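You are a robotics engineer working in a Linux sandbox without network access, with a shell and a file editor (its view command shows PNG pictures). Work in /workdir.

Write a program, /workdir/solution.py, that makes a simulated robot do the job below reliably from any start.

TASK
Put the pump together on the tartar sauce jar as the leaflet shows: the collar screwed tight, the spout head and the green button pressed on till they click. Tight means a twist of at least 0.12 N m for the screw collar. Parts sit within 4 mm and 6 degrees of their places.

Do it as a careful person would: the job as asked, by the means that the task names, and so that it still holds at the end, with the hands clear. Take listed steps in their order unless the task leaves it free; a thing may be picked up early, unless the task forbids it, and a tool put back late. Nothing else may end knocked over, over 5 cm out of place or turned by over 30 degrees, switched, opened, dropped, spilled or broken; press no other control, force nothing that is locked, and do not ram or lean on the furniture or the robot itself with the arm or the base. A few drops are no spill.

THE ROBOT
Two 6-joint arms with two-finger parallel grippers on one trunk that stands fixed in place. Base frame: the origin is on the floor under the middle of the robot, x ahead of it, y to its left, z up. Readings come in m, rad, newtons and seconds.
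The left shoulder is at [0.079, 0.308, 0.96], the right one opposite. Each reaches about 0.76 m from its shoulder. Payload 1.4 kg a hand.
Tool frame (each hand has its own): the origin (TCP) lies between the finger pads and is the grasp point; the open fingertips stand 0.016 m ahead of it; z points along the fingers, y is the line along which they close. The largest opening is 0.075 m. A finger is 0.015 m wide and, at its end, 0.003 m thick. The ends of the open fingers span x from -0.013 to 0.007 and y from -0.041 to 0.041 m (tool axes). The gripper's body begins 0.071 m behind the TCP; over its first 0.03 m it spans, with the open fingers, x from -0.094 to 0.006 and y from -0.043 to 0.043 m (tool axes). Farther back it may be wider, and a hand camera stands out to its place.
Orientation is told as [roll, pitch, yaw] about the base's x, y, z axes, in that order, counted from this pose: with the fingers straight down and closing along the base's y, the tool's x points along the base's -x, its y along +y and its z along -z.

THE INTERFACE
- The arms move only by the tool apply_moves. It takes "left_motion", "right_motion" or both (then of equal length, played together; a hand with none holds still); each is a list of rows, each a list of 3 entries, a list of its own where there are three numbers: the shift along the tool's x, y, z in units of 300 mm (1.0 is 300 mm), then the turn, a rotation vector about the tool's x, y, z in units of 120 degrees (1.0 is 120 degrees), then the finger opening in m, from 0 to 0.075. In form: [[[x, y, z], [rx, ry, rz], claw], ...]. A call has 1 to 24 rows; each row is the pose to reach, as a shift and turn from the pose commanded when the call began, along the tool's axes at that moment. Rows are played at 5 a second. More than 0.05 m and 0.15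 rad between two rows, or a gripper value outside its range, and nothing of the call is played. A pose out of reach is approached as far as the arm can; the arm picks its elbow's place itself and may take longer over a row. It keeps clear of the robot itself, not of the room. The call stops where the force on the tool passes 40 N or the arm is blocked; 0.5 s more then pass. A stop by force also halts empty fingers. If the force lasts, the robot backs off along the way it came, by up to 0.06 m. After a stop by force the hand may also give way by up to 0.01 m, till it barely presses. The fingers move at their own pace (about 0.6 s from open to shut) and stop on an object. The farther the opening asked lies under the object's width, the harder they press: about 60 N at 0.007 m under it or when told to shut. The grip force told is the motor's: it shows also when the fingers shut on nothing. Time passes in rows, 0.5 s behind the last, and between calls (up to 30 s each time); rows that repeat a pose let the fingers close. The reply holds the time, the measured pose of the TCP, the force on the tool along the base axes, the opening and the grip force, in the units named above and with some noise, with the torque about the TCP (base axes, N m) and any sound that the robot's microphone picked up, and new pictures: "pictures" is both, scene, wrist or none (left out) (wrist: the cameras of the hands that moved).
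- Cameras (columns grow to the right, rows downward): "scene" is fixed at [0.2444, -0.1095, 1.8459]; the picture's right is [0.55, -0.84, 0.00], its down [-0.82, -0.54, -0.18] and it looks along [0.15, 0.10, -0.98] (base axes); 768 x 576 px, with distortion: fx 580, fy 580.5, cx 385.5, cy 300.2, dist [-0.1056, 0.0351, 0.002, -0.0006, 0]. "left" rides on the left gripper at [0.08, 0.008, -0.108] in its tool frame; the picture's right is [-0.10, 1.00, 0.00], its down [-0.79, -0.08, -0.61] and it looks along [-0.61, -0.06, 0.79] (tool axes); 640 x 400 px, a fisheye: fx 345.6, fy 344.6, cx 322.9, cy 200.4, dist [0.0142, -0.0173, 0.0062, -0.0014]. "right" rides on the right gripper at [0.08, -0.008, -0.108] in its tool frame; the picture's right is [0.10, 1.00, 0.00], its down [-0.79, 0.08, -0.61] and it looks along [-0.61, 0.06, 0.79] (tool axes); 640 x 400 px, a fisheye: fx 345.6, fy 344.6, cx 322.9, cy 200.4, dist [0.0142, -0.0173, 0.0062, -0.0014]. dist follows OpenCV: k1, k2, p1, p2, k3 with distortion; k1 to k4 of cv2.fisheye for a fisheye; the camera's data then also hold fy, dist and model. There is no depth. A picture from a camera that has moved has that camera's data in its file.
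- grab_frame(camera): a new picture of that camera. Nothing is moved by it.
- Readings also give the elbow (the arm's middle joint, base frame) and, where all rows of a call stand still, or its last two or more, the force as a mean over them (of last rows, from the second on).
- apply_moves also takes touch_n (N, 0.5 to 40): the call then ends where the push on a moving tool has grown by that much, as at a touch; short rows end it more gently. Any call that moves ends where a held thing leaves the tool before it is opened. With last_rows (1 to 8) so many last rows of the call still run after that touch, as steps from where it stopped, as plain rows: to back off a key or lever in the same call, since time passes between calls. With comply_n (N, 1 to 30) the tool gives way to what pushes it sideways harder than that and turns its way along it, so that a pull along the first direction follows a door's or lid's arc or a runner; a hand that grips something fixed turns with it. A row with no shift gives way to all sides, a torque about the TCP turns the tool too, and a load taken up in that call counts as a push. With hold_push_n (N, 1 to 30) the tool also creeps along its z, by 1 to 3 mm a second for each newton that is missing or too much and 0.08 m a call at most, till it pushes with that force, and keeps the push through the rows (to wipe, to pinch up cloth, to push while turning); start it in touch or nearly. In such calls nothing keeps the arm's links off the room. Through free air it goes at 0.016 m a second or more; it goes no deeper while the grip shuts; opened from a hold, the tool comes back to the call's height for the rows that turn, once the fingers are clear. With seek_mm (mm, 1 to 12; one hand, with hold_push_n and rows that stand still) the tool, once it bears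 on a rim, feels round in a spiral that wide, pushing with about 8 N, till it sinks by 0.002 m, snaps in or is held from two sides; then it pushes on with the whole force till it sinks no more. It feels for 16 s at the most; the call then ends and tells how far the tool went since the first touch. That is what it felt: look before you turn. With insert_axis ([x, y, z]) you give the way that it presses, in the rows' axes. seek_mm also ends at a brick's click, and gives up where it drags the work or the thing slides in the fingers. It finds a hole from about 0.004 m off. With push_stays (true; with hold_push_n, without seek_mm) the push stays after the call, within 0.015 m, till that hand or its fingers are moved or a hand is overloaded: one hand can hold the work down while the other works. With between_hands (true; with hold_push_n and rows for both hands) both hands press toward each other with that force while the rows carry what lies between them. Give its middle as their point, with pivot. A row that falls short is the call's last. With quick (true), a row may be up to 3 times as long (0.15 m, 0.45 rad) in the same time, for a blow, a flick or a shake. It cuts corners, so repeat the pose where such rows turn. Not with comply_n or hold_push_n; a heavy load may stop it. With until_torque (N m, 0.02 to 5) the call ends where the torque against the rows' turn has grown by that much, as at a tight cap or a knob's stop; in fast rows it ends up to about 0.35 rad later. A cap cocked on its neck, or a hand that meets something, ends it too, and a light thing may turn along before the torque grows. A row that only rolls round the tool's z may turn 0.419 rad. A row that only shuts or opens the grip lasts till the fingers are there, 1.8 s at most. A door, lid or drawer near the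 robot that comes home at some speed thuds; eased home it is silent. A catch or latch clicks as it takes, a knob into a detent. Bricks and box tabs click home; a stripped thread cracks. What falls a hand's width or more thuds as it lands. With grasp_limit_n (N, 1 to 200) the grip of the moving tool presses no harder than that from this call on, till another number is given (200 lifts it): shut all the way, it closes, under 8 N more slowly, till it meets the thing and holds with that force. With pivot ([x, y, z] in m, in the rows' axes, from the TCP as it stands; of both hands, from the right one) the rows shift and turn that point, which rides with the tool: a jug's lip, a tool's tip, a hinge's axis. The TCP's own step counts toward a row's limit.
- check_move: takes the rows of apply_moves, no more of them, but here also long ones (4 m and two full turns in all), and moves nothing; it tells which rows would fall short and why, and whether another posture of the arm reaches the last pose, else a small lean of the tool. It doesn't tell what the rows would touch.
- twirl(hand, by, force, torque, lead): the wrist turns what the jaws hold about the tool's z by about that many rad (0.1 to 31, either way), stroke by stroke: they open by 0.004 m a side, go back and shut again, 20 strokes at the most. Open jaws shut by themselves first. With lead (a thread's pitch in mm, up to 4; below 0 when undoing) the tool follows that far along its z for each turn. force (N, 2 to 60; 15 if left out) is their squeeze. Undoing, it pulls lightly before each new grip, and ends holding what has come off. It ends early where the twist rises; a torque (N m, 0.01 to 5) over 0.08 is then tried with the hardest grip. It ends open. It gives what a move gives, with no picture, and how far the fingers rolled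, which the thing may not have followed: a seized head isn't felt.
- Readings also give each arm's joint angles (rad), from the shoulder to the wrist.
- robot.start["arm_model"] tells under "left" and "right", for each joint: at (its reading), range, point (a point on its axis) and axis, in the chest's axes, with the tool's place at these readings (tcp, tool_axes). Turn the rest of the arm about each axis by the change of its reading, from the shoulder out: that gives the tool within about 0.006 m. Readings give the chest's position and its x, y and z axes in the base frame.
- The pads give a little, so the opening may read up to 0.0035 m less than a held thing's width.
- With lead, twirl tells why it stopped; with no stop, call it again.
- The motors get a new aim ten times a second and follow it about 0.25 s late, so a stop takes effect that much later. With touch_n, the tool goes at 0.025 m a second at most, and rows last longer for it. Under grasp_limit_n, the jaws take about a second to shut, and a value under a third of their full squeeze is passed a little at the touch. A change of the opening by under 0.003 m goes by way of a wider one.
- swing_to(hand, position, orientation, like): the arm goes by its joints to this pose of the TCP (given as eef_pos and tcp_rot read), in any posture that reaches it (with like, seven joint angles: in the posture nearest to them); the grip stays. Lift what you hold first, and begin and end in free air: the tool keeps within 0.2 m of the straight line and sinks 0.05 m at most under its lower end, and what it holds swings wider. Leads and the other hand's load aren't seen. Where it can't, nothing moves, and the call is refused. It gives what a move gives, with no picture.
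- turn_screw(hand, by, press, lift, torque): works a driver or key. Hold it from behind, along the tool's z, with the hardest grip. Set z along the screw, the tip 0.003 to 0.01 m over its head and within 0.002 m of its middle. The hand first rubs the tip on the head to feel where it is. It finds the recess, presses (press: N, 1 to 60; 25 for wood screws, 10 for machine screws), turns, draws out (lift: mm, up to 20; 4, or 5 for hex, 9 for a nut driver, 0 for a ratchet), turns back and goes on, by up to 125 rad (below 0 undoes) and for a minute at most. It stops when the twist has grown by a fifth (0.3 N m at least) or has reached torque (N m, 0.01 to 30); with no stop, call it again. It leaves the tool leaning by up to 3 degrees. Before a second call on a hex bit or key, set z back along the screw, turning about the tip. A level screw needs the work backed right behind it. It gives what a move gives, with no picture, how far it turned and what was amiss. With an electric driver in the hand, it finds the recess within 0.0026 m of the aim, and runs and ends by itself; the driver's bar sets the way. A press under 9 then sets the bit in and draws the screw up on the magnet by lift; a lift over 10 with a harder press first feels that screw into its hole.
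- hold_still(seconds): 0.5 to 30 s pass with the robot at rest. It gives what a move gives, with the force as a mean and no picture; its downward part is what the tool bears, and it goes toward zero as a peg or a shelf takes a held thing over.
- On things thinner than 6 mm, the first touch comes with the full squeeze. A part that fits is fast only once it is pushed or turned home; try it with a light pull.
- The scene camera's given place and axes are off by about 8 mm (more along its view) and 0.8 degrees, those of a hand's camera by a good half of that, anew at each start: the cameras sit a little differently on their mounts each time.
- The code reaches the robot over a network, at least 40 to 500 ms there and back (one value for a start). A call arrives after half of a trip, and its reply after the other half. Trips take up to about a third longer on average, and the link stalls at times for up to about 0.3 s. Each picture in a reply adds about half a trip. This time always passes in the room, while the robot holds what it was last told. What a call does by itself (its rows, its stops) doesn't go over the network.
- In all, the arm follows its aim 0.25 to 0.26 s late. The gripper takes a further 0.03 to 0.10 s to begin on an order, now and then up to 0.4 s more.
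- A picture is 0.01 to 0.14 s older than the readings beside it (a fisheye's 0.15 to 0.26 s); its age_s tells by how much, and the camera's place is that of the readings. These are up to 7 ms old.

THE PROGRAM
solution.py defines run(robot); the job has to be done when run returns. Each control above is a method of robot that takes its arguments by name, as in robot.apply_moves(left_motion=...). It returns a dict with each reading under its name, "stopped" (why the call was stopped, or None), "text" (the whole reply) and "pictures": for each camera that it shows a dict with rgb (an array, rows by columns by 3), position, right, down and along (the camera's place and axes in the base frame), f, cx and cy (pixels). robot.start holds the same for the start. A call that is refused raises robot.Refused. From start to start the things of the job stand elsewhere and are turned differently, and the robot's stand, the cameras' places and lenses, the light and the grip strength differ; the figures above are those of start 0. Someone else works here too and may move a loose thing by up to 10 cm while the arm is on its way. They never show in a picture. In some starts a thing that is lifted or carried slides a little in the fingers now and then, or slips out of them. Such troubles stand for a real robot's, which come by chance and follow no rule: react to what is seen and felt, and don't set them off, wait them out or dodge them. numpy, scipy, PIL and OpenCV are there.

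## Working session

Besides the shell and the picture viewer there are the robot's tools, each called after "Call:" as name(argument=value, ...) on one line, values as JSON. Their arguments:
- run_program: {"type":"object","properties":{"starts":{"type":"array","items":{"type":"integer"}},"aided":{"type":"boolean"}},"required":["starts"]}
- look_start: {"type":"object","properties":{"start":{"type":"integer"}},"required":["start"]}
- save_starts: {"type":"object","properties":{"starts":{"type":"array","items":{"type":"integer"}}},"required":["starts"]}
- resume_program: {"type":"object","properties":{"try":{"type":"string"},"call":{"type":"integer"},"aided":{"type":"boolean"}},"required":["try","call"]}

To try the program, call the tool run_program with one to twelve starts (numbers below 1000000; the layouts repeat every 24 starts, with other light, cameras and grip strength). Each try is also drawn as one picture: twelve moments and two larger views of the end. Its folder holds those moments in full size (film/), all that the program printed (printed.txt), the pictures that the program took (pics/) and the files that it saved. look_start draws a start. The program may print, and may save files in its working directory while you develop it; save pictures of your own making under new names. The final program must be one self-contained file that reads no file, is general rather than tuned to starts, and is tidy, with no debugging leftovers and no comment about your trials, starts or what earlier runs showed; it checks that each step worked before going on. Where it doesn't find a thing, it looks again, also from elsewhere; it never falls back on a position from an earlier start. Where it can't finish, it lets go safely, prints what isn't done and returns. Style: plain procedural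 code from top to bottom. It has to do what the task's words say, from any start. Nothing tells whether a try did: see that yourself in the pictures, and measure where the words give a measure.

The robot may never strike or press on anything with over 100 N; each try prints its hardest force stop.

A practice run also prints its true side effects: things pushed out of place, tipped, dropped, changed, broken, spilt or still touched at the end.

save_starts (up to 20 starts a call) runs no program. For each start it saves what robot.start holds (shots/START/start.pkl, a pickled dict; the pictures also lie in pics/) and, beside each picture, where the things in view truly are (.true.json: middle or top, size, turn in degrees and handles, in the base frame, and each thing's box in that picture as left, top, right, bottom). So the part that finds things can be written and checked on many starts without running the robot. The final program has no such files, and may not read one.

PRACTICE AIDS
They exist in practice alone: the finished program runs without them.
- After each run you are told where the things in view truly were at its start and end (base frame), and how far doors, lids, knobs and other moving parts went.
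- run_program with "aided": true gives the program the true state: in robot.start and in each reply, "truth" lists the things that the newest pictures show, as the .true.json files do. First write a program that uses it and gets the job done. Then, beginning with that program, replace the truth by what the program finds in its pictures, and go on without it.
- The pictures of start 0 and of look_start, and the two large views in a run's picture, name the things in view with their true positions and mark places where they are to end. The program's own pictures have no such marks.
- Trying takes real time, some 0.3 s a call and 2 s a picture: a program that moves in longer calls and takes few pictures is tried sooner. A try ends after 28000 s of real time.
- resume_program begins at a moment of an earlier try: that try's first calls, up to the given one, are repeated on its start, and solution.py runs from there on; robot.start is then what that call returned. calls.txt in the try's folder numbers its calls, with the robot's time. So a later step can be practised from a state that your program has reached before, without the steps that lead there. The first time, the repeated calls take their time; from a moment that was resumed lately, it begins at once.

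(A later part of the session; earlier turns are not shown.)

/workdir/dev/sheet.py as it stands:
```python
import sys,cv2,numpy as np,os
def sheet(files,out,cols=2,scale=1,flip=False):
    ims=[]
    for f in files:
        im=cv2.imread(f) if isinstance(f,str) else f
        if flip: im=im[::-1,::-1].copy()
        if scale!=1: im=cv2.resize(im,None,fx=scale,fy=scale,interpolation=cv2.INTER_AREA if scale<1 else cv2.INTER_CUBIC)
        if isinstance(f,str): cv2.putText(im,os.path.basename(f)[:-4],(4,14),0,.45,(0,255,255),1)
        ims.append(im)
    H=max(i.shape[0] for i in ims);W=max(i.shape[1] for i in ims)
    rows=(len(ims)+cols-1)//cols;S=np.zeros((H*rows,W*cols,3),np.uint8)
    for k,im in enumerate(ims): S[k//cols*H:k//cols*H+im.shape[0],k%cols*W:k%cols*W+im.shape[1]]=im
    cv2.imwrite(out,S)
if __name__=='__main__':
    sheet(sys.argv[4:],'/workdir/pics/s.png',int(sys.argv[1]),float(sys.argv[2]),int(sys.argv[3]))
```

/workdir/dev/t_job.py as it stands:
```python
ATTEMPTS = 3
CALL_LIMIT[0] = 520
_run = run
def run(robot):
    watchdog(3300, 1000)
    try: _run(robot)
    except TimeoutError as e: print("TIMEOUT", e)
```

```bash
cd /workdir; cat src/55_search* src/60_act* src/65_jar*
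```

```text
# ---------------------------------------------------------------- looking again

SEARCH_SPOTS = [(.42, .25), (.42, -.25), (.45, 0), (.6, .15), (.6, -.15), (.42, .45), (.42, -.45)]


def pump(world):
    """The jar and what sits on it."""
    return [thing for thing in world["things"] if thing["kind"] == "jar" or thing.get("seated")]


def carry(things, before, after):
    """Moves things along with one that went from before to after."""
    for thing in things:
        thing["pose"] = compose(compose(after, invert(before)), thing["pose"])


def views_of(world, target):
    """Views of a point from above: some from each empty hand that can get near, and the scene camera's."""
    views = []
    for arm in sorted(world["arms"].values(), key=parked):
        toward = np.arctan2(*(target - arm["points"][0])[1::-1])
        for aside in () if arm["held"] else (-.9, .9):
            before = arm["q"]
            if watch(world, arm, target, toward + aside, slopes=(.9, .7, 1.1), distances=(.26, .3, .36)) and (aside < 0 or norm(arm["q"] - before) > .1):
                views += look(world, arm)
        park(world, arm)
    views.append(new_view(world, "scene", world["robot"].grab_frame(camera="scene")["pictures"]["scene"]))
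    register(world, views[-1:], .015)
    return views


def find_pump(world, views):
    """Finds the jar anew by the lid that sits on it. Tells whether it did."""
    parts, jar, lid = pump(world), named(world, "jar"), named(world, "lid")
    forget(world, *parts)
    found = not find(world, ["lid"], views, lid["pose"][0][2] - TABLE)
    if found:
        position, axes = world["things"].pop()["pose"]
        turned = wrap(yaw_of(axes) - yaw_of(lid["pose"][1]), np.pi / 2)
        carry(parts, lid["pose"], (np.r_[position[:2], lid["pose"][0][2]], turn(turned * UP) @ lid["pose"][1]))
        jar.update(lost=False, print=[[], [], [], []])
    world["things"] += parts
    return found


def search(world, kind, lost=None):
    """Looks for a thing of the kind, first where it was lost and then all over the table."""
    views, covered = [], kind == "jar" and len(pump(world)) > 1
    if not covered:
        forget(world, lost)
    for x, y in ([lost["pose"][0][:2]] if lost else []) + SEARCH_SPOTS:
        views += views_of(world, np.array([x, y, TABLE + (.17 if kind == "jar" else .05)]))
        if find_pump(world, views) if covered else not find(world, [kind], views):
            if any(thing["kind"] == "jar" for thing in world["things"]):
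                read_label(world, views)
            return lost if covered else world["things"][-1]
    raise Setback(f"the {kind} can't be found")


def locate(world, kind):
    """A thing of the kind that isn't set in yet; if none is known, it is searched for."""
    known = [thing for thing in world["things"] if thing["kind"] == kind and not thing.get("seated")]
    return known[0] if known else search(world, kind)
# ---------------------------------------------------------------- taking and setting down

def set_fingers(world, arm, opening, **options):
    arm["opening"] = opening
    return command(world, {arm["name"]: [arm["aim"]] * 2}, **options)


def view_slack(views):
    """How far off the views may be: little where the table's grain holds them."""
    return [freedom(*[.0006] * 3, *[.002] * 3) * (1 if view["ties"] >= 20 else 4) for view in views]


def grasp_freedom(arm):
    """How a held part may have shifted and turned between the pads."""
    thing, (position, axes) = arm["held"], tool_pose(arm)
    return freedom(.003, .001, .003, .015, .03 if thing["kind"] == "spring" else .06, .06 if thing["kind"] in UNROUND else .015, axes=axes, about=position + axes @ PINCH - thing["pose"][0])


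def sight(world, arm, thing, looseness):
    """Fits a thing to a new view from the hand, and the view to the things round it."""
    views, others = look(world, arm), lying(world, thing)
    near = [norm(middle_of(other) - thing["pose"][0]) < .35 and other["kind"] not in ("leaflet", "ball") and not other.get("lost") for other in others]
    anchors = [dict(other) for other, close in zip(others, near) if close and views[0]["ties"] < 40]
    before = thing["pose"], views[0]["pose"]  #DBG
    fit([thing] + anchors, [looseness] + [np.zeros((6, 0))] * len(anchors), views, [other for other, close in zip(others, near) if not close or not anchors],
        .008, view_slack(views))
    adopt(world, views)
    note("sight", thing["kind"], arm["name"], "score", thing["score"], thing["seen"], "moved", pose_error(thing["pose"], before[0]) * 1e3, "view", pose_error(views[0]["pose"], before[1]) * 1e3, [(t["kind"], round(float(t["score"]), 2), int(t["seen"])) for t in anchors if t["seen"] > 5])  #DBG
    views[0]["fitted"] = [dict(t) for t in world["things"]]  #DBG
    tell(world, thing["kind"])  #DBG


def over(arm, goal, drop):
    """The tool's pose from which a dip by drop ends at goal."""
    way = chain(arm, arm["q"])[1][:, 1]
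    return nudge(goal, way * drop / way[2])


def hover(world, arm, goal, rise):
    low = solve(arm, goal)[0]
    travel(world, arm, solve(arm, raised(goal, rise), low)[0], low)


def draw_up(world, arm, least):
    """Raises the hand by at least so much, and on till it and what it holds are clear."""
    rises = np.arange(least, .18, .01)
    q, reached = solve(arm, raised(tool_pose(arm), rises), arm["q"])
    clear = room(lying(world), arm_balls(arm, q, arm["gap"], arm["held"])) > .003
    go_straight(world, arm, raised(tool_pose(arm), rises[(clear | ~reached).argmax()]), .006, free=False)


def reach_for(world, arm, thing, grip, opening):
    """Brings the open fingers round a thing, after a look whether it is still there."""
    kind, before = thing["kind"], thing["pose"]
    arm["opening"], shift, lean = opening, .004 if kind == "ball" else .0015, .03 if lean_of(before[1]) > .03 else .003
    hover(world, arm, compose(before, grip), lift_height(thing))
    sight(world, arm, thing, freedom(shift, shift, lean / 30, lean, lean, .02 * (kind in UNROUND), about=middle_of(thing) - before[0]))
    if thing["score"] < LEAST_SCORE or norm(thing["pose"][0] - before[0]) > 3 * shift + .001:
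        lose(thing, f"the {kind} isn't where it was")
    goal = compose(thing["pose"], grip)
    go_straight(world, arm, over(arm, goal, .008), .008)
    if GRIPS.get(kind, [1])[0] < .002:
        settle(world, arm, over(arm, goal, .006), PINCH, (.002, .003, .04, .08), 4)
        dip(world, arm, tool_pose(arm)[0][2] - goal[0][2] + .003)
    else:
        settle(world, arm, raised(goal, .001), PINCH, (.002, .002, .04, .05), 4)
    note("reached", kind, pose_error(tool_pose(arm), goal) * 1e3, "F", arm["force"])  #DBG


def take(world, arm, thing, grip):
    """Grips a part and lifts it clear."""
    kind, (height, width, _) = thing["kind"], GRIPS[thing["kind"]]
    roomy = room(lying(world, thing), arm_balls(arm, solve(arm, raised(compose(thing["pose"], grip), .003))[0], width + .026)) > 0
    opening = min(width + (.024 if roomy else .014), WIDE)
    reach_for(world, arm, thing, grip, opening)
    set_fingers(world, arm, 0, grasp_limit_n=30)
    note("gripped", kind, arm["gap"], pose_error(tool_pose(arm), compose(thing["pose"], grip)) * 1e3, "F", arm["force"])  #DBG
    if not .65 * width < arm["gap"] < width + .003:
        set_fingers(world, arm, opening)
        lose(thing, f"the fingers missed the {kind}")
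    position, axes = compose(invert(tool_pose(arm)), thing["pose"])
    middle, axes = spot((position, axes), height + .007) * [1, 0, 1], turn(np.cross(axes[:, 2], unit(axes[:, 2] * [1, 0, 1]))) @ axes
    arm["held"] = thing
    thing.update({"grasp": (middle - axes[:, 2] * (height + .007), axes), "least gap": min(arm["gap"], .03 if kind == "barrel" else 1) - .004})
    go_straight(world, arm, raised(tool_pose(arm), .015), .004, free=False)
    draw_up(world, arm, lift_height(thing) - .015)


def hold_pose(arm, place):
    """The tool's pose that brings what it holds to the place."""
    return compose(place, invert(arm["held"]["grasp"]))


def let_go(world, arm):
    """Opens the fingers a little and draws the hand up."""
    thing, arm["held"] = arm["held"], None
    set_fingers(world, arm, min(arm["gap"] + .016, WIDE))
    draw_up(world, arm, lift_height(thing))


def set_down(world, arm, place):
    """Stands what the hand holds at the place."""
    thing = arm["held"]
    place = plan_place(world, arm, place, .04)
    hover(world, arm, hold_pose(arm, place), .04)
    sight(world, arm, thing, grasp_freedom(arm) * (thing["kind"] != "ball"))
    thing["grasp"] = compose(invert(tool_pose(arm)), thing["pose"])
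    goal = hold_pose(arm, place)
    go_straight(world, arm, over(arm, goal, .009), .008)
    settle(world, arm, over(arm, goal, .006), thing["grasp"][0], (.004, .003, .025, .1), 4)
    dip(world, arm, thing["pose"][0][2] - place[0][2] + .003)
    note("set down", thing["kind"], pose_error(thing["pose"], place) * 1e3, arm["force"])  #DBG
    thing["pose"] = np.r_[thing["pose"][0][:2], place[0][2]], turn(yaw_of(thing["pose"][1]) * UP)
    let_go(world, arm)


def put_aside(world, arm):
    """Stands what the hand holds at the nearest free spot that it can reach."""
    thing = arm["held"]
    for position in free_spots(thing, lying(world), [arm], 20):
        for yaw in (0, 1.5, 3, 4.5) if thing["kind"] == "spout" else (0,):
            place = position, turn((yaw_of(thing["pose"][1]) + yaw) * UP)
            if fits_in(thing, place, lying(world)) and best_turn(world, arm, place, .04) is not None:
                return set_down(world, arm, place)
    raise Setback(f"no place to put the {thing['kind']} down")

# ---------------------------------------------------------------- bringing the jar within reach

def outline(jar, positions):
    """Points round the jar's foot, with the jar at each of the positions."""
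    return positions[..., None, :] + (SHAPES["jar"][0]["points"][:48] + UP * .004) @ jar["pose"][1].T


def in_the_way(jar, goals, things, margin):
    """For each goal, which of the things the jar would come too near to on its way there."""
    ways = np.linspace(jar["pose"][0], goals, 9, axis=1)
    gone, found = norm(ways - jar["pose"][0]), []
    for thing in things:
        far = np.min([distance([thing], outline(jar, ways) * [1, 1, 0] + UP * height, within=.04) for height in (TABLE + .004, middle_of(thing)[2])], (0, 3))
        inside = distance([dict(jar, pose=(np.zeros(3), jar["pose"][1]))], middle_of(thing) - ways) < 0
        found.append((inside | (far < np.minimum(far[:, :1] - .002 + .12 * gone, margin))).any(1))
    return np.array(found).T


def jar_goal(world, jar):
    """The place between the boards that is best for working on the jar, counting the parts that have to make way."""
    goals = np.vstack([jar["pose"][0], GRID[24:70:3, 100:200:3].reshape(-1, 3)])
    near, far = np.sort([norm(goals[:, :2] - arm["points"][0][:2]) for arm in world["arms"].values()], 0)
    cost = 60 * np.maximum(near - JAR_REACH, 0) + 20 * np.maximum(far - .52, 0) + 3 * norm(goals - goals[0]) + (norm(goals - goals[0]) > 0)
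    kept = np.argsort(cost)[:250]
    things = [thing for thing in lying(world, jar) if thing["kind"] != "leaflet"]
    weights = [20 if "board" in thing["kind"] else 1.2 if thing["kind"] in ("ball", "spring", "lid") else .7 for thing in things]
    cost = cost[kept] + sum(in_the_way(jar, goals[kept], things, margin) @ weights * share for margin, share in ((.012, .9), (.025, .1)))
    note("jar goal", goals[kept[cost.argmin()]], "from", goals[0], cost.min(), near[kept[cost.argmin()]], far[kept[cost.argmin()]])  #DBG
    return goals[kept[cost.argmin()]]


def clear_way(world, jar, goal):
    """Stands the parts elsewhere that lie in the jar's way or lean on it."""
    ghosts = [dict(jar, pose=(position, jar["pose"][1])) for position in np.linspace(jar["pose"][0], goal, 4)[1:]]
    for _ in range(10):
        parts = [thing for thing in lying(world, jar) if thing["kind"] in GRIPS]
        parts = [thing for thing, blocks in zip(parts, in_the_way(jar, goal[None], parts, .012)[0])
                 if blocks or lean_of(thing["pose"][1]) > .4 and distance([jar], edges(thing, UP)[0]).min() < .004]
        if not parts:
            return
        picks = [[pick_costs(arm, thing, lying(world, thing)) for arm in world["arms"].values()] for thing in parts]
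        thing, picks = min(zip(parts, picks), key=lambda pair: np.min(pair[1]))
        cost, arm, grip, place = plan_shift(world, thing, picks, lying(world, thing) + ghosts)
        if arm is None:
            raise Setback(f"the {thing['kind']} can't be taken out of the jar's way")
        note("CLEAR", thing["kind"], cost, thing["pose"][0], place[0])  #DBG
        take(world, arm, thing, grip)
        set_down(world, arm, place)


def wall_grips():
    """The tool's poses in the jar's own frame at which it pinches the middle of a wall, above the sauce."""
    yaw, tilt, side = (a.ravel() for a in np.meshgrid(np.arange(4) * np.pi / 2, np.radians([10, 20, 30, 38, 46, 54]), [-1, 1]))
    axes = tool_axes(yaw, tilt)
    return heading(yaw + side * np.pi / 2) * .0505 + UP * (.105 + .006 * np.cos(tilt) + .007 * np.sin(tilt))[:, None] - axes @ PINCH, axes


def drag(world, jar, goal):
    """Draws the jar over the table by one of its walls."""
    arms, things, grips = list(world["arms"].values()), lying(world, jar), wall_grips()
    costs = sum(np.array([ease(arm, compose((position, jar["pose"][1]), grips), (0, .045), .03, things + [dict(jar, pose=(position - UP * .03, jar["pose"][1]))])
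                          for arm in arms]) for position in np.linspace(jar["pose"][0], goal, 3))
    if not np.isfinite(costs.min()):
        raise Setback("the jar is out of reach")
    index, k = np.unravel_index(costs.argmin(), costs.shape)
    arm = arms[index]
    note("DRAG", arm["name"], k, costs.min(1), jar["pose"][0], goal)  #DBG
    reach_for(world, arm, jar, (grips[0][k], grips[1][k]), .03)
    set_fingers(world, arm, 0, grasp_limit_n=60)
    start = tool_pose(arm)
    grasp, end, pull = compose(invert(start), jar["pose"]), start[0] + goal - jar["pose"][0], np.zeros(6)
    for _ in range(20):
        rest = end - tool_pose(arm)[0]
        if norm(rest[:2]) < .008:
            break
        step = rest * min(1, .03 / norm(rest))
        q = solve(arm, (tool_pose(arm)[0] + step * [1, 1, 0] + rest * UP, start[1]), arm["q"])[0]
        stopped = command(world, {arm["name"]: list(np.linspace(arm["aim"], q + pull, 5)[1:])})["stopped"]
        pull = .9 * (arm["aim"] - arm["q"])
        note("  drag", rest * 1e3, pose_error(tool_pose(arm), (end, start[1])) * 1e3, "F", arm["force"], arm["gap"])  #DBG
        if stopped or norm(arm["force"][:2]) > 28:
            break
    command(world, {arm["name"]: list(np.linspace(arm["aim"], arm["q"], 4)[1:])})
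    position, axes = compose(tool_pose(arm), grasp)
    jar["pose"] = np.r_[position[:2], TABLE], turn(yaw_of(axes) * UP)
    set_fingers(world, arm, .03)
    go_straight(world, arm, raised(tool_pose(arm), .05), .008, free=False)
    sight(world, arm, jar, freedom(.005, .005, .0003, .001, .001, .06))
    if jar["score"] < LEAST_SCORE:
        lose(jar, "the jar isn't where it was drawn to")


def bring_jar(world):
    """Has the jar stand free where both arms can work on it."""
    for _ in range(3):
        jar = locate(world, "jar")
        goal = jar_goal(world, jar)
        clear_way(world, jar, goal)
        if norm(goal - jar["pose"][0]) < .015:
            return
        drag(world, jar, goal)
```

```bash
cd /workdir; cat src/70_mount* src/80_run*; cat dev/dbg.py
```

```text
# ---------------------------------------------------------------- setting parts in

# For each part: what it goes on or into, the height of the mouth there, how high up the part it meets that,
# how high over the table it is let go, and how far off it may be sideways.
MOUNTS = {"lid": ("jar", .124, 0, .118, .001), "barrel": ("lid", .0343, .005, .0345, .001), "ball": ("barrel", .134, 0, .168, .002),
          "spring": ("barrel", .134, 0, .123, .0009), "plunger": ("barrel", .134, 0, .125, .0008), "collar": ("plunger", .1043, .022, .152, .0008),
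          "ring": ("plunger", .1043, 0, .172, .0007), "spout": ("plunger", .1043, 0, .221, .0007), "button": ("spout", .0385, 0, .251, .0007)}
# How loosely each part sits: sideways, in height, in lean and in yaw.
LOOSENESS = {"jar": (.0007, .0003, .001, .004), "lid": (.0007, .0004, .002, .005), "barrel": (.0005, .0004, .004, 0), "plunger": (.0005, .001, .03, 0),
             "collar": (.0005, .001, .01, 0), "ring": (.0005, .001, .02, 0), "spout": (.0007, .0007, .02, .03), "button": (.0007, .0007, .02, 0)}
PRINTED = .02
PITCH, THREAD = .003, .0094
TIGHT = .3


def label_side(world):
    """Which of the jar's sides bears the label; sides that haven't shown yet are looked at."""
    jar = named(world, "jar")
    for tries in range(9):
        prints = np.array([np.median(seen) if seen else np.nan for seen in jar["print"]])
        unseen = np.flatnonzero(np.isnan(prints))
        if (prints > PRINTED).any() or not len(unseen):
            return np.nanargmax(prints)
        if len(unseen) == 1:
            return unseen[0]
        outward = yaw_of(jar["pose"][1]) + (unseen[tries // 2 % len(unseen)] - 1) * np.pi / 2
        arm = list(world["arms"].values())[tries % 2]
        park(world, other_arm(world, arm))
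        if watch(world, arm, spot(jar["pose"], .07) + heading(outward) * .06, outward + np.pi, slopes=(.6, .4, .8), distances=(.18, .22, .28)):
            read_label(world, look(world, arm))
    raise Setback("the jar's label can't be seen")


def seat_pose(world, kind):
    """Where a part is to be when it is let go."""
    jar, parts = named(world, "jar"), pump(world)
    axis = jar if kind == "lid" else named(world, "lid" if kind == "barrel" else "barrel")
    tops = [thing["pose"][0][2] + SHAPES[thing["kind"]][0]["high"] - TABLE for thing in parts if kind == "ring" and thing["kind"] in ("collar", "ring")]
    height = max(tops) - .0005 if tops else MOUNTS[kind][3]
    yaw = yaw_of(jar["pose"][1]) + (label_side(world) * np.pi / 2 if kind == "spout" else 0)
    return np.r_[spot(axis["pose"], .12 * (axis["kind"] == "barrel"))[:2], TABLE + height], turn(yaw * UP)


def mouth_pose(world, thing):
    """Where a part is when it just meets what it goes on or into, turned as near to its present yaw as it may be."""
    base, height, lead = MOUNTS[thing["kind"]][:3]
    yaw, period = yaw_of(thing["pose"][1]), GRIPS[thing["kind"]][2]
    if period:
        yaw += wrap(yaw_of(seat_pose(world, thing["kind"])[1]) - yaw, period)
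    return spot(named(world, base)["pose"], height) - UP * lead, turn(yaw * UP)


def rise_for(world, thing):
    """How far over its seat a part is clear of the pump."""
    return mouth_pose(world, thing)[0][2] + MOUNTS[thing["kind"]][2] + .022 - seat_pose(world, thing["kind"])[0][2]


def fetch(world, thing):
    """Has a hand take a part so that it can set it in; where no grip is good for both, the part is first stood elsewhere."""
    kind, arms, things = thing["kind"], list(world["arms"].values()), lying(world, thing)
    onward = [place_costs(arm, kind, seat_pose(world, kind), rise_for(world, thing), things) for arm in arms]
    for shifts in range(3):
        picks = [pick_costs(arm, thing, things) for arm in arms]
        cost, arm, grip = best_grip(world, kind, np.add(picks, onward))
        shift = plan_shift(world, thing, picks, things, onward) if cost > AWKWARD and shifts < 2 else (np.inf,)
        note("FETCH", kind, cost, arm["name"], "shift", shift[0])  #DBG
        if not shift[0] < cost - 1:
            break
        take(world, shift[1], thing, shift[2])
        set_down(world, shift[1], shift[3])
    if not np.isfinite(cost):
        raise Setback(f"there is no way to take the {kind} to its place")
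    take(world, arm, thing, grip)
    return arm


def measure(world, arm, thing, looseness, anew):
    """Fits a part and the pump to new views from both hands; anew, it reckons with the pump having shifted."""
    views, parts = look(world, arm, other_arm(world, arm)), [other for other in pump(world) if other is not thing]
    freedoms = [freedom(*np.repeat(LOOSENESS[other["kind"]], (2, 1, 2, 1))) * (1 if anew else .25) for other in parts]
    before = [t["pose"] for t in [thing] + parts + views]  #DBG
    fit([thing] + parts, [looseness] + freedoms, views, lying(world, thing, *parts), .007 * anew, [slack * (1 if anew else .6) for slack in view_slack(views)])
    adopt(world, views)
    if arm["held"]:
        thing["grasp"] = compose(invert(tool_pose(arm)), thing["pose"])
    note("measure", *[f'{t.get("kind", t.get("name"))} {t.get("score", 0):.2f}/{t.get("seen", 0)} {pose_error(t["pose"], b) * 1e3}' for t, b in zip([thing] + parts + views, before)])  #DBG
    for view in views: view["fitted"] = [dict(t) for t in world["things"]]  #DBG
    tell(world)  #DBG
    if np.average([other["score"] for other in parts], weights=[other["seen"] + 1 for other in parts]) < LEAST_SCORE:
        lose(named(world, "jar"), "the jar isn't where it was")
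    if anew:
        read_label(world, views)


def line_up(world, arm):
    """Brings the held part to where a short dip takes it into the mouth. Returns its height over that."""
    thing = arm["held"]
    kind, marker = thing["kind"], (UP * MOUNTS[thing["kind"]][2], np.eye(3))
    within = np.array([MOUNTS[kind][4], .002, .03, .02 if GRIPS[kind][2] else .3])
    for count in range(7):
        measure(world, arm, thing, grasp_freedom(arm) * (kind != "ball") * (.4 if count else 1), count == 0)
        mouth = mouth_pose(world, thing)
        height = thing["pose"][0][2] - mouth[0][2]
        goal = over(arm, hold_pose(arm, mouth), np.clip(height, .0035, .0055))
        error = pose_error(compose(compose(goal, thing["grasp"]), marker), compose(thing["pose"], marker))
        note("line up", kind, count, error * 1e3, "height", height * 1e3)  #DBG
        if misfit(error, within) < 1 + .1 * count or count == 6:
            return height
        if height > .012:
            go_straight(world, arm, over(arm, hold_pose(arm, mouth), .008), .008)
        settle(world, arm, goal, compose(thing["grasp"], marker)[0], within * .8)


def press(world, arm):
    """Presses the held part straight down, harder and harder till it clicks."""
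    thing, clicks = arm["held"], world["clicks"]
    set_fingers(world, arm, 0, grasp_limit_n=60)
    park(world, other_arm(world, arm))
    start = tool_pose(arm)
    for force in (5, 9, 14, 19, 24, 29, 33, 37):
        q = solve(arm, raised(start, tool_pose(arm)[0][2] - start[0][2]), arm["q"])[0]
        aim = q - force * point_jacobian(arm, thing["pose"][0])[2] / JOINT_STIFFNESS
        reply = command(world, {arm["name"]: [(arm["aim"] + aim) / 2, aim, aim]})
        note("  press", force, pose_error(tool_pose(arm), start) * 1e3, "F", arm["force"], reply[arm["name"] + "_ft_torque"], arm["gap"])  #DBG
        if world["clicks"] > clicks or reply["stopped"]:
            break
    command(world, {arm["name"]: list(np.linspace(arm["aim"], arm["q"], 4)[1:])})
    note("  unloaded", pose_error(tool_pose(arm), start) * 1e3, "F", arm["force"], "height", (thing["pose"][0][2] - TABLE) * 1e3)  #DBG


def enter(world, arm):
    """Takes the held part over the pump and dips it in, or presses it on; where it rests on a rim, it is lifted and lined up again."""
    thing, watcher, clicks = arm["held"], other_arm(world, arm), world["clicks"]
    kind, rise = thing["kind"], rise_for(world, thing)
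    hover(world, arm, hold_pose(arm, plan_place(world, arm, seat_pose(world, kind), rise)), rise)
    for count in range(4):
        if (not count or parked(watcher)) and not watch(world, watcher, mouth_pose(world, thing)[0] + UP * .005, drop=rise + .01):
            raise Setback("the other hand's camera has no view of the work")
        height = line_up(world, arm)
        mouth = mouth_pose(world, thing)
        probe = min(mouth[0][2] - seat_pose(world, kind)[0][2], .012)
        if kind == "ball":
            return
        dip(world, arm, height + probe + .002)
        note("dipped", kind, pose_error(thing["pose"], mouth) * 1e3, "F", arm["force"])  #DBG
        if kind in ("spout", "button"):
            measure(world, arm, thing, grasp_freedom(arm) * .4, False)  #DBG
            note("  depth", pose_error(thing["pose"], mouth_pose(world, thing)) * 1e3, "height", (thing["pose"][0][2] - TABLE) * 1e3)  #DBG
            if world["clicks"] == clicks:
                press(world, arm)
            if world["clicks"] > clicks:
                return
            watch(world, watcher, mouth[0], drop=.01); measure(world, arm, thing, grasp_freedom(arm), True)  #DBG
            note("  NO CLICK depth", pose_error(thing["pose"], mouth_pose(world, thing)) * 1e3, "height", (thing["pose"][0][2] - TABLE) * 1e3)  #DBG
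            if mouth[0][2] - thing["pose"][0][2] > .005: return  #DBG
        elif mouth[0][2] - thing["pose"][0][2] > .55 * probe:
            return
        go_straight(world, arm, hold_pose(arm, raised(mouth, .007)), .004, free=False)
    raise Setback(f"the {kind} doesn't go in")


def wobble(world, arm, goal, lean):
    """Leads the held part round in a cone about the mouth while it presses lightly toward goal, which levers a caught edge off the rim."""
    base, height = MOUNTS[arm["held"]["kind"]][:2]
    pivot = spot(named(world, base)["pose"], height)
    leans = heading(np.arange(15) * np.pi / 5) * lean * np.r_[.5, np.ones(12), .5, 0][:, None]
    go_along(world, arm, list(solve(arm, hold_pose(arm, compose((pivot, turn(leans)), (goal[0] - pivot, goal[1]))), arm["q"])[0]), free=False)


def lower(world, arm):
    """Slides the held part down to its seat, in short steps at first; where it catches, it is wobbled free."""
    thing, step, lean = arm["held"], .008, .05
    seat = seat_pose(world, thing["kind"])[0], mouth_pose(world, thing)[1]
    for _ in range(14):
        height, lag = thing["pose"][0][2] - seat[0][2], arm["lag"].copy()
        if height < .008:
            if thing["kind"] != "spring":
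                dip(world, arm, max(height, 0) + .003)
            note("touched", thing["kind"], pose_error(thing["pose"], seat) * 1e3, "F", arm["force"])  #DBG
            return
        goal = raised(seat, max(height - step, .003))
        go_straight(world, arm, hold_pose(arm, goal), .005)
        error, step = pose_error(thing["pose"], goal), min(2 * step, .025)
        note("  lowered", thing["kind"], height * 1e3, error * 1e3, "F", arm["force"], (arm["aim"] - arm["q"]) * 1e3)  #DBG
        if error[2] > .0045 and goal[0][2] + error[2] - seat[0][2] > .008:
            if lean > .1:
                break
            arm["lag"] = lag
            wobble(world, arm, raised(goal, error[2] - .006), lean)
            note("  WOBBLED", lean, pose_error(thing["pose"], raised(goal, error[2])) * 1e3, "F", arm["force"])  #DBG
            step, lean = .008, lean + .015
    raise Setback(f"the {thing['kind']} doesn't slide down")


def check_seat(world, arm, thing, sunk=0.0):
    """Looks whether a part that has been let go sits as it should."""
    kind = thing["kind"]
    thing["pose"] = seat_pose(world, kind)[0] - UP * sunk, mouth_pose(world, thing)[1]
    if parked(other_arm(world, arm)):
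        watch(world, other_arm(world, arm), middle_of(thing))
    measure(world, arm, thing, freedom(.001, .001, .003, .03, .03, .03 * (kind in UNROUND)), True)
    error = pose_error(thing["pose"], (seat_pose(world, kind)[0] - UP * sunk, mouth_pose(world, thing)[1]))
    note("SEAT", kind, thing["score"], error * 1e3, "height", (thing["pose"][0][2] - TABLE) * 1e3)  #DBG
    if thing["score"] < LEAST_SCORE:
        lose(thing, f"the {kind} isn't at its place")
    if misfit(error, np.array([.005, .006, .09, .15])) > 1:
        raise Setback(f"the {kind} doesn't sit right")
    thing["seated"] = True


def peek(world, arm):
    """A view straight down into the barrel."""
    target = spot(named(world, "barrel")["pose"], .134)
    for arm in (arm, other_arm(world, arm)):
        if watch(world, arm, target, np.arctan2(*(target - arm["points"][0])[1::-1]), slopes=(1.57,), distances=(.18, .2, .23)):
            views = look(world, arm)
            views[0]["fitted"] = [dict(t) for t in world["things"]]; note("PEEK", len(world["shots"]) - 1)  #DBG
            return views
        park(world, arm)


def mount(world, kind):
    """Sets a part of the kind in."""
    locate(world, "jar")
    arm = fetch(world, locate(world, kind))
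    thing = arm["held"]
    checkpoint(world, kind + "_taken")  #DBG
    enter(world, arm)
    if kind not in ("spout", "button"):
        lower(world, arm)
    if kind in ("ball", "spring"):
        forget(world, thing)
    let_go(world, arm)
    if kind not in ("ball", "spring"):
        check_seat(world, arm, thing)
    if kind in ("barrel", "ball", "spring"): peek(world, arm); tell(world, "ball", "spring")  #DBG


def screw_path(arm, axis, start, angles):
    """The joint angles that take the tool from start down the thread, clockwise by each of the angles."""
    angles = np.reshape(angles, (-1, 1))
    return list(solve(arm, compose((axis - UP * PITCH * angles / 2 / np.pi, turn(-angles * UP)), (start[0] - axis, start[1])))[0])


def holds_twist(world, arm, axis):
    """Twists the gripped collar on by small steps, and tells whether it stands up to the twist that makes it tight."""
    for _ in range(8):
        step = screw_path(arm, axis, tool_pose(arm), .025)[0] - solve(arm, tool_pose(arm), arm["q"])[0]
        twist = command(world, {arm["name"]: [arm["aim"] + step] * 3})[arm["name"] + "_ft_torque"][2]
        note("  twist", twist, yaw_of(tool_pose(arm)[1]) * 1e3, arm["force"])  #DBG
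        if twist > TIGHT:
            break
    command(world, {arm["name"]: [arm["q"]] * 2})
    return twist > TIGHT


def tighten(world):
    """Screws the collar on, stroke by stroke, till the twist tells that it is tight."""
    collar, arms = named(world, "collar"), list(world["arms"].values())
    collar["pose"] = collar["pose"][0], np.eye(3)
    costs = [ease(arm, compose(collar["pose"], grips("collar")), (0, .02), WIDE - .004, lying(world)) + grip_costs("collar") for arm in arms]
    above = [ease(arm, compose(collar["pose"], grips("collar")), (lift_height(collar),), WIDE, lying(world)) for arm in arms]
    cost, arm, grip = best_grip(world, "collar", np.max([np.roll(costs, steps, 1) for steps in range(7)], 0) + .3 * np.array(above))
    if not np.isfinite(cost):
        raise Setback("the collar can't be reached to turn it")
    park(world, other_arm(world, arm))
    reach_for(world, arm, collar, grip, WIDE)
    axis, tight = collar["pose"][0], False
    start = compose((axis, np.eye(3)), grip)
    for stroke in range(18):
        set_fingers(world, arm, 0, grasp_limit_n=15)
        if not .045 < arm["gap"] < .056:
            raise Setback("the fingers missed the collar")
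        held = tool_pose(arm)
        reply = follow(world, {arm["name"]: screw_path(arm, axis, raised(held, -.001), np.linspace(0, np.pi / 2, 14)[1:])}, free=False, until_torque=.2)
        turned = -turn_vector(tool_pose(arm)[1] @ held[1].T)[2]
        note("stroke", stroke, turned, "from", pose_error(held, start) * 1e3, "F", arm["force"], reply[arm["name"] + "_ft_torque"], arm["gap"])  #DBG
        tight = reply["stopped"] and holds_twist(world, arm, axis)
        set_fingers(world, arm, WIDE)
        if tight:
            break
        start = raised(start, -PITCH * turned / 2 / np.pi)
        go_along(world, arm, screw_path(arm, axis, start, np.linspace(turned, 0, int(turned / .13) + 2)[1:]))
    draw_up(world, arm, .05)
    check_seat(world, arm, collar, THREAD)
    if not tight:
        raise Setback("the collar doesn't get tight")

# ---------------------------------------------------------------- the job

ATTEMPTS = 6
PARTS = ["lid", "barrel", "ball", "spring", "plunger", "collar", "ring", "ring", "spout", "button"]


def look_over(world):
    """Calibrates the arms and finds what there is on the table."""
    scene = new_view(world, "scene", world["robot"].start["pictures"]["scene"])
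    for arm in world["arms"].values():
        swing(world, arm, solve(arm, (np.array([.3, .42 * arm["side"], 1.0]), tool_axes(0., .1)))[0])
    views = look_round(world)
    register(world, [scene], .01)
    survey(world, views + [scene])
    if any(thing["kind"] == "jar" for thing in world["things"]):
        read_label(world, views + [scene])


def find_the_rest(world):
    """Searches for the things that haven't shown yet."""
    for kind in ["jar"] + PARTS:
        if sum(thing["kind"] == kind for thing in world["things"]) < max(PARTS.count(kind), 1):
            search(world, kind)


def recover(world):
    """Gets back to where a step can begin: the hands clear and empty, and all things' places known."""
    for arm in world["arms"].values():
        set_fingers(world, arm, arm["opening"] if arm["held"] else max(arm["opening"], min(arm["gap"] + .016, WIDE)))
        check_hold(arm)
        if not parked(arm):
            draw_up(world, arm, .04)
    for thing in [thing for thing in world["things"] if thing.get("lost")]:
        search(world, thing["kind"], thing)
    for arm in world["arms"].values():
        if arm["held"]:
            put_aside(world, arm)


def persist(world, step, *arguments):
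    """Does a step, and after a setback does it again."""
    for attempt in range(ATTEMPTS):
        try:
            if attempt:
                recover(world)
            for arm in world["arms"].values():
                if arm["astray"] and step is not look_over:
                    park(world, arm)
                    swing(world, arm, rest_angles(arm))
            return step(world, *arguments)
        except (Setback, world["robot"].Refused) as trouble:
            print(f"Setback: {trouble}.")
            note("SETBACK", trouble)  #DBG
    raise Setback("it went wrong each time")


def stand_back(world):
    """Leaves the hands empty and clear of the work, as far as can be."""
    for arm in world["arms"].values():
        for step in (put_aside, let_go, park):
            try:
                if arm["held"] or step is park:
                    step(world, arm)
            except (Setback, world["robot"].Refused) as trouble:
                print(f"Setback: {trouble}.")


def run(robot):
    robot = Counted(robot)  #DBG
    world = new_world(robot)
    steps = [("looking the table over", look_over), ("finding all parts", find_the_rest), ("drawing the jar near", bring_jar)]
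    for kind in PARTS:
        steps.append((f"setting the {kind} in", mount, kind))
        if kind == "collar":
            steps.append(("screwing the collar tight", tighten))
    try:
        while steps:
            persist(world, *steps[0][1:])
            checkpoint(world, steps[0][0].replace(" ", "_"))  #DBG
            steps.pop(0)
        print("The pump is together.")
    except Setback:
        print("Not done: " + ", ".join(step[0] for step in steps) + ".")
    finally:
        dump_shots(world)  #DBG
        stand_back(world)
import time as _time, pickle as _pickle, os as _os
np.set_printoptions(suppress=True, precision=2, linewidth=200)
_LOG = None
def note(*a):
    global _LOG
    if _os.environ.get("NOTE_STDOUT"):
        print(*[round(float(x), 4) if isinstance(x, (float, np.floating)) else x for x in a]); return
    if _LOG is None: _LOG = open("notes.txt", "a")
    print(*[round(float(x), 4) if isinstance(x, (float, np.floating)) else x for x in a], file=_LOG, flush=True)
def dump(name, thing):
    _pickle.dump(thing, open(name + ".pkl", "wb"))
def bare(world):
    return {k: v for k, v in world.items() if k not in ("robot", "reply")}
def resume(robot, path):
    got = _pickle.load(open("/workdir/runs/" + path + ".pkl", "rb"))
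    world = got[0] if isinstance(got, tuple) else got
    world["robot"] = Counted(robot, world.get("n", 0))
    for a in world["arms"].values(): a.setdefault("fix", SAME); a.setdefault("astray", False)
    world.setdefault("elbow room", .028); world.setdefault("clicks", 0)
    take_readings(world, robot.start)
    return world
import signal as _signal
def _late(*a): raise TimeoutError("watchdog")
def watchdog(real=1200, cpu=300):
    _signal.signal(_signal.SIGALRM, _late); _signal.alarm(real)
    _signal.signal(_signal.SIGPROF, _late); _signal.setitimer(_signal.ITIMER_PROF, cpu)
if "/runs/" in _os.getcwd(): watchdog()

CALL_LIMIT = [420]
class Counted:
    def __init__(s, robot, n=0): s._r, s.n, s.start, s.Refused = robot, n, robot.start, robot.Refused
    def __getattr__(s, k):
        f = getattr(s._r, k)
        def g(**a):
            s.n += 1
            if s.n > CALL_LIMIT[0]: raise TimeoutError("too many calls")
            r = f(**a)
            if "/runs/" in _os.getcwd():
                known = ("left_", "right_", "chest ", "t:", "truth")
                extra = [l for l in r.get("text", "").split("\n") if l.strip() and not l.startswith(known)]
                with open("texts.txt", "a") as out: print(s.n, k, r.get("t"), {x: y for x, y in a.items() if "motion" not in x and k != "swing_to"}, [len(y) for x, y in a.items() if "motion" in x], " | ".join(extra)[:400], file=out)
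            return r
        return g
def checkpoint(world, tag):
    n = getattr(world["robot"], "n", 0)
    note("CHECKPOINT", tag, "call", n, "t", world["reply"]["t"], "cpu", _time.process_time())
    if "/runs/" in _os.getcwd(): dump(f"cp{n}_{tag}", dict({k: v for k, v in bare(world).items() if k not in ("shots", "log", "views")}, n=n))
def dump_shots(world):
    keep = ("rgb", "pose", "name", "f", "fy", "cx", "cy", "dist", "model", "arms", "q", "play", "gap", "truth", "fitted", "ties", "t", "given", "aim")
    dump("shots", dict(bare(world), views=None, shots=[{k: v[k] for k in keep if k in v} for v in world.get("shots", [])]))
KIND={'steel sauce jar':'jar','square jar lid':'lid','pump barrel':'barrel','valve ball':'ball','pump spring':'spring','pump plunger':'plunger','portion ring':'ring','screw collar':'collar','spout head':'spout','push button':'button','grey pump board':'pump board','grey spout board':'spout board'}
def tell(world, *kinds):
    r = world["reply"]
    if r.get("truth"): note("   truth", [(KIND[t["name"]], t["centre"], t["foot_top_z"], t["tilt"], t["yaw"]) for t in r.get("truth", []) if t["name"] in KIND and (KIND[t["name"]] in kinds or not kinds and t["centre"][2] > .79)])

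def heard(reply):
    text = reply.get("text", "")
    lines = [l for l in text.split("\n") if any(w in l.lower() for w in ("click", "sound", "thud", "crack", "heard", "microphone"))]
    if lines: note("HEARD", reply["t"], lines)
```

```bash
cd /workdir; cat dev/n.sh; cat dev/mock.py; cat dev/data.py; ls runs/022_start48 | head -30; ls dev dev/found
```

```text
#!/bin/bash
# n.sh RUN from-pattern lines width [extra filter]
f=$(ls -d /workdir/runs/$1*)/notes.txt
grep -v nudge $f | grep -v '^  look' | grep -v '^grip ' | grep -v '^find' | grep -Ev "${5:-^xxxx}" | sed 's/  */ /g; s/\[ /[/g; s/ \]/]/g' | awk -v p="$2" -v n="${3:-40}" 'f||$0~p{f=1; if(c++<n)print}' | cut -c1-${4:-230}
import sys,time,os,traceback
os.environ["OMP_NUM_THREADS"]=os.environ["OPENBLAS_NUM_THREADS"]="1"
from data import *
import core
exec(open('/workdir/dev/t_job.py').read(),core.__dict__)
GAP={'lid':.0426,'barrel':.0297,'collar':.0514,'plunger':.0107,'ring':.0249,'spring':.0211,'ball':.0123,'spout':.029,'button':.036,'jar':.002}
class Mock:
    Refused=KeyError
    def __init__(s,w):
        s.w=w;s.q={n:a['q'].copy() for n,a in w['arms'].items()};s.aim={n:a['aim'].copy() for n,a in w['arms'].items()};s.gap={n:WIDE for n in s.q};s.t=0;s.n=0;s.pics=0;s.rng=np.random.default_rng(0);s.twist=0;s.shut={}
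    def reply(s,stopped=None,text=''):
        r=dict(t=s.t,stopped=stopped,text=text,pictures={})
        for n,a in s.w['arms'].items():
            p,R=chain(a,s.q[n])[0]
            r.update({n+'_eef_pos':p,n+'_tcp_rot':Rotation.from_matrix(R@FINGERS_DOWN).as_euler('xyz'),n+'_joint angles':np.insert(s.q[n],2,0),n+'_gripper_width':s.gap[n],n+'_force':np.zeros(3),n+'_ft_torque':np.array([0,0,.5*(s.twist>5)]),n+'_gripper_force':0})
        return r
    def apply_moves(s,**k):
        s.n+=1;stopped=None;text=''
        for n,a in s.w['arms'].items():
            rows=k.get(n+'_motion')
            if not rows: continue
            assert len(rows)<=24
            base=chain(a,s.aim[n])[0];last=base
            for sh,tu,op in rows:
                P=compose(base,(np.array(sh)*.3,turn(np.array(tu)*np.radians(120))));e=pose_error(P,last);last=P
                assert norm(e[:3])<=.05 and norm(e[3:])<=.15 and 0<=op<=WIDE,(e,op)
                s.aim[n]=angles_for(a,P,s.aim[n])[0]
                s.q[n]=np.clip(s.q[n],s.aim[n]-FRICTION_LAG[1],s.aim[n]-FRICTION_LAG[0])
                if k.get('until_torque'):
                    s.twist+=.1
                    if s.twist>5: stopped='torque';s.aim[n]=s.q[n].copy();break
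            if op==0:
                p=compose(true_pose(a,s.q[n]),(PINCH,np.eye(3)))[0]
                if not s.shut.get(n):
                    T=[t for t in s.w['things'] if t['kind'] in GAP]
                    t=a['held'] or (min(T,key=lambda t:distance([t],p)+ (0.004 if t.get('seated') and t['kind']!='collar' else 0)) if T else None)
                    s.gap[n]=GAP[t['kind']] if t and (a['held'] or distance([t],p)<.005) else 0
            else: s.gap[n]=op
            s.shut[n]=op==0
            if a['held'] and a['held']['kind'] in('spout','button') and s.hard: text='heard: click'
        if 'grasp_limit_n' in k: s.hard=k['grasp_limit_n']>50
        s.t+=.2*len(rows if rows else k.get('left_motion'))+.9
        return s.reply(stopped,text)
    hard=False
    def swing_to(s,hand,like,**k):
        s.aim[hand]=np.array(like)[JOINTS];s.q[hand]=s.aim[hand].copy();s.n+=1;s.t+=2
        return s.reply()
def run_layout(L,verbose):
    w,views,T=true_world(L);things,_,behind=pickle.load(open('/workdir/dev/found/%d.pkl'%L,'rb'))
    for t in things: t.pop('print',None)
    w['elbow room']=.028;w['clicks']=0;w['shots']=[];w['things']=things;w['behind']=behind;log=[]
    core.note=(lambda *a:print(*[round(float(x),4) if isinstance(x,(float,np.floating)) else x for x in a])) if verbose else lambda *a:log.append(a)
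    for n,a in w['arms'].items():
        x,y,z,yaw,tilt,lean,_=LOOKOUTS[-1 if a['side']>0 else 0]
        a['q']=a['aim']=solve(a,(np.array([x,y*a['side'],z]),tool_axes(yaw*a['side'],tilt)))[0];a['held']=None;a['astray']=False;a['opening']=WIDE;a['lag']=FRICTION_LAG.copy()
    m=w['robot']=Mock(w);take_readings(w,m.reply())
    REAL['read_label'](w,views)
    jar=named(w,'jar');tj=[t for t in T if t['kind']=='jar'][0];k=int(round(wrap(yaw_of(tj['pose'][1])-yaw_of(jar['pose'][1]))/np.pi*2))%4
    def look(world,*arms):
        m.pics+=len(arms);m.t+=1.1
        return [dict(name=a['name'],pose=compose(tool_pose(a),a['camera']),ties=50) for a in arms]
    def fit(things,*a,**k):
        for t in things: t.update(score=.5,seen=100)
    def read_label(world,views):
        jar=named(world,'jar')
        for side,seen in enumerate(jar.setdefault('print',[[],[],[],[]])):
            nrm=-(jar['pose'][1]@turn(UP*side*np.pi/2))[:,1]
            for v in views:
                line=v['pose'][0]-spot(jar['pose'],.06)-nrm*.053
                if unit(line)@nrm*345/norm(line)>400: seen.append(.04 if side==k else .01)
    def locate(world,kind):
        t=[t for t in world['things'] if t['kind']==kind and not t.get('seated')][0];t['lost']=False;return t
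    core.look,core.fit,core.read_label,core.locate=look,fit,read_label,locate
    t0=time.process_time();ok='OK'
    try:
        core.persist(w,core.bring_jar)
        for kind in core.PARTS:
            core.persist(w,core.mount,kind)
            if kind=='collar': core.persist(w,core.tighten)
        core.stand_back(w)
    except core.Setback as e: ok='FAIL %s'%e
    except Exception: ok='CRASH';traceback.print_exc()
    print('L',L,ok,'sim %.0f calls %d pics %d cpu %.0f'%(m.t,m.n,m.pics,time.process_time()-t0))
    print('    goal',[(np.round(a[1][:2],2).tolist(),round(float(a[5]),2),round(float(a[6]),2)) for a in log if a[0]=='jar goal'][:1],'drags',[(a[1],round(float(a[3].min()),1)) for a in log if a[0]=='DRAG'],'clear',[(a[1],round(float(a[2]),1)) for a in log if a[0]=='CLEAR'])
    print('    ',*['%s:%s%.1f%s'%(a[1],a[3][0],a[2],'>%.1f'%a[5] if np.isfinite(a[5]) else '') for a in log if a[0]=='FETCH'])
    bad=[round(float(a[4])*1e3) for a in log if a[0]=='travel' and a[4]<-.002]
    if bad: print('     spare',bad)
    sys.stdout.flush()
REAL=dict(read_label=core.read_label)
if __name__=='__main__':
    v='-v' in sys.argv
    for L in [int(a) for a in sys.argv[1:] if a!='-v']: run_layout(L,v)
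import glob,pickle,os
from core import *
from lay import layout
from sheet import sheet
KIND={'steel sauce jar':'jar','square jar lid':'lid','pump barrel':'barrel','valve ball':'ball','pump spring':'spring','pump plunger':'plunger','portion ring':'ring','screw collar':'collar','spout head':'spout','push button':'button','grey pump board':'pump board','grey spout board':'spout board'}
RUNS={int(d.split('start')[1])%24:d for d in glob.glob('/workdir/runs/006_*')+glob.glob('/workdir/runs/01[23]_*')}
def true_things(T):
    out=[]
    for t in T:
        k=KIND.get(t['name'])
        if not k: continue
        R=turn([0,0,np.radians(t['yaw'])+(np.pi/2 if 'board' in k else 0)]);c=np.array(t['centre'],float);c[2]=t['foot_top_z'][0]
        if k=='spout': c=c+R@[.038,0,0]
        out.append(dict(kind=k,pose=(c,R),tilt=t['tilt'] if k!='ball' else 0,name=t['name'],centre=np.array(t['centre'])))
    return out
def load(s):
    w,views,truth,start=pickle.load(open(RUNS[s]+'/survey.pkl','rb'))
    for a in w['arms'].values(): a.setdefault('fix',SAME)
    for v in views: mask_robot(w,v)
    T={(t['name'],tuple(t['centre'][:2]) if t['name']=='portion ring' else 0):t for t in layout(s)+start['truth']}
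    return w,views,true_things(T.values())
def overlay(v,things,centre,half,size=300,others=()):
    p=project(v,np.array(centre));k=size/(2*half)
    M=np.array([[-k,0,size/2+k*p[0]],[0,-k,size/2+k*p[1]]])
    im=cv2.warpAffine(v['rgb'][...,::-1].copy(),M,(size,size),flags=cv2.INTER_CUBIC)
    for t in things:
        P,_=edges(t,v['pose'][0]);px,ok=in_sight(v,P,placed(thing_solids(list(things)+list(others))+v['solids']))
        for q in px[ok]@M[:,:2].T+M[:,2]: cv2.circle(im,tuple(np.round(q*16).astype(int)),16,(0,0,255),-1,cv2.LINE_AA,4)
    return im

def true_world(s):
    w,views,_=load(s);W=pickle.load(open(RUNS[s]+'/world.pkl','rb'));T=[]
    for t in W['things']:
        if not any(o['kind']==t['kind'] and norm(o['pose'][0]-t['pose'][0])<.01 for o in T): T.append(t)
    w['things']=[];return w,views,T
calls.txt
cp119_lid_taken.pkl
cp12_finding_all_parts.pkl
cp12_looking_the_table_over.pkl
cp147_setting_the_lid_in.pkl
cp156_barrel_taken.pkl
cp182_setting_the_barrel_in.pkl
cp25_drawing_the_jar_near.pkl
cp32_lid_taken.pkl
film
film.png
notes.txt
pics
printed.txt
shots.pkl
solution.py
texts.txt
dev:
b1.py
b2.py
b3.py
b4.py
build.sh
cam.py
col.py
core.py
data.py
dbg.py
dims.py
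edge.py
explore1.py
explore2.py
explore3.py
f1.py
f2.py
fine.py
fingers.py
fingers2.py
fitcal.py
found
g1.py
g2.py
guard.pkl
k1.py
kin.py
lag.py
lay.py
ld.py
leaf.py
lg.py
mkworld.py
mock.py
n.sh
nud.py
ov.py
sfm.py
sheet.py
shots.py
sp.py
t1.py
t2.py
t3.py
t53.py
t_e1.py
t_e2.py
t_e3.py
t_e4.py
t_e5.py
t_e6.py
t_j.py
t_job.py
t_m1.py
t_plan.py
t_survey.py
tau.py
tr.py
vc.py
vw.py

dev/found:
0.pkl
1.pkl
10.pkl
11.pkl
12.pkl
13.pkl
14.pkl
15.pkl
16.pkl
17.pkl
18.pkl
19.pkl
2.pkl
20.pkl
21.pkl
22.pkl
23.pkl
3.pkl
4.pkl
5.pkl
6.pkl
7.pkl
8.pkl
9.pkl
```

```bash
cd /workdir; grep -n -E "SETBACK|FETCH|grip |CLEAR|DRAG|jar goal|CHECKPOINT" runs/022_start57/notes.txt | cut -c1-200 | head -30; echo; grep -n -E "SETBACK|FETCH|grip |CLEAR|DRAG|jar goal|CHECKPOINT|find" runs/022_start48/notes.txt | cut -c1-200 | head -50
```

```text
18:CHECKPOINT looking_the_table_over call 12 t 38.6 cpu 50.2728
19:CHECKPOINT finding_all_parts call 12 t 38.6 cpu 50.2728
20:jar goal [ 0.41 -0.03  0.74] from [0.7  0.02 0.74] 2.6614 0.4422 0.484
21:grip collar [3.03 0.84] [285.   8.]
22:CLEAR collar 0.8479 [ 0.43 -0.04  0.74] [ 0.47 -0.18  0.75]
27:SETBACK the collar isn't where it was
37:jar goal [ 0.41 -0.03  0.74] from [0.7  0.02 0.74] 2.6614 0.4422 0.484
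38:grip collar [2.96 1.  ] [ 0. 16.]
39:CLEAR collar 1.011 [ 0.53 -0.05  0.74] [ 0.47 -0.18  0.75]
54:SETBACK the jar is out of reach
55:jar goal [ 0.41 -0.03  0.74] from [0.7  0.02 0.74] 1.9614 0.4422 0.484
56:SETBACK the jar is out of reach

3:find pump board [(np.float32(0.61), np.float64(0.14), 0), (np.float32(0.6), np.float64(0.44), 0), (np.float32(0.45), np.float64(0.09), 0), (np.float32(0.45), np.float64(0.07), 0), (np.float32(0.61),
4:find spout board [(np.float32(0.61), np.float64(0.38), 0), (np.float32(0.45), np.float64(0.14), 0), (np.float32(0.45), np.float64(0.06), 0), (np.float32(0.45), np.float64(0.12), 0), (np.float32(0.61
5:find spout board [(np.float32(0.61), np.float64(0.38), 0), (np.float32(0.6), np.float64(0.26), 0), (np.float32(0.45), np.float64(0.14), 0), (np.float32(0.45), np.float64(0.06), 0), (np.float32(0.61)
6:find pump board [(np.float32(0.6), np.float64(0.44), 0), (np.float32(0.42), np.float64(0.08), 0), (np.float32(0.6), np.float64(0.17), 0), (np.float32(0.42), np.float64(0.12), 0)] [477.85 165.03 739.
7:find jar [(np.float32(1.2), np.float64(0.43), 0)] [361.9  -93.02 741.54]
8:find lid [(np.float32(1.34), np.float64(0.49), 0)] [516.73 192.81 748.58]
9:find ring [(np.float32(0.46), np.float64(0.62), 0), (np.float32(0.34), np.float64(0.61), 0)] [ 607.97 -125.37  740.04]
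10:find ring [(np.float32(0.34), np.float64(0.61), 0)] [ 466.02 -188.12  740.56]
11:find button [(np.float32(0.41), np.float64(0.65), 0)] [ 661.07 -257.1   740.63]
12:find spout [(np.float32(0.41), np.float64(0.3), 2), (np.float32(0.38), np.float64(0.12), 1), (np.float32(0.36), np.float64(0.1), 1)] [ 373.13 -449.62  740.35]
13:find spring [(np.float32(0.63), np.float64(0.49), 0)] [666.49 126.95 739.89]
14:find barrel [(np.float32(0.38), np.float64(0.14), 0), (np.float32(0.37), np.float64(0.15), 12), (np.float32(0.36), np.float64(0.4), 36), (np.float32(0.32), np.float64(0.09), 31)] [353.65  50.41 747
15:find plunger [(0.4, np.float64(0.48), 0), (np.float32(0.28), np.float64(0.06), 0)] [ 572.77 -247.36  748.62]
16:find collar [(np.float32(0.72), np.float64(0.67), 0)] [ 383.12 -214.81  748.26]
17:find ball [(np.float32(0.65), np.float32(0.45), 0)] [ 548.16 -186.85  740.03]
18:CHECKPOINT looking_the_table_over call 12 t 34.0 cpu 61.4637
19:CHECKPOINT finding_all_parts call 12 t 34.0 cpu 61.4637
20:jar goal [ 0.36 -0.09  0.74] from [ 0.36 -0.09  0.74] 0.0 0.3659 0.4957
21:grip barrel [ inf 4.11] [165. -30.]
22:CLEAR barrel 4.1276 [0.35 0.05 0.75] [0.32 0.06 0.74]
37:CHECKPOINT drawing_the_jar_near call 25 t 91.8 cpu 66.0003
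38:grip lid [1.32 3.11] [255.  23.]
39:FETCH lid 1.3249 left shift inf
48:CHECKPOINT lid_taken call 32 t 105.2 cpu 67.7907
181:SETBACK the lid doesn't go in
188:grip lid [1.36 2.13] [285.  23.]
189:FETCH lid 1.3552 left shift inf
198:CHECKPOINT lid_taken call 119 t 238.5 cpu 86.3737
252:CHECKPOINT setting_the_lid_in call 147 t 279.8 cpu 93.8612
253:grip barrel [1.05 0.39] [315.  23.]
254:FETCH barrel 0.3924 right shift inf
264:CHECKPOINT barrel_taken call 156 t 304.1 cpu 96.1412
305:CHECKPOINT setting_the_barrel_in call 182 t 362.6 cpu 103.6099
306:grip ball [inf inf] [  0. -60.]
307:FETCH ball inf left shift inf
308:SETBACK there is no way to take the ball to its place
309:grip ball [inf inf] [  0. -60.]
310:FETCH ball inf left shift inf
311:SETBACK there is no way to take the ball to its place
312:grip ball [inf inf] [  0. -60.]
313:FETCH ball inf left shift inf
314:SETBACK there is no way to take the ball to its place
```

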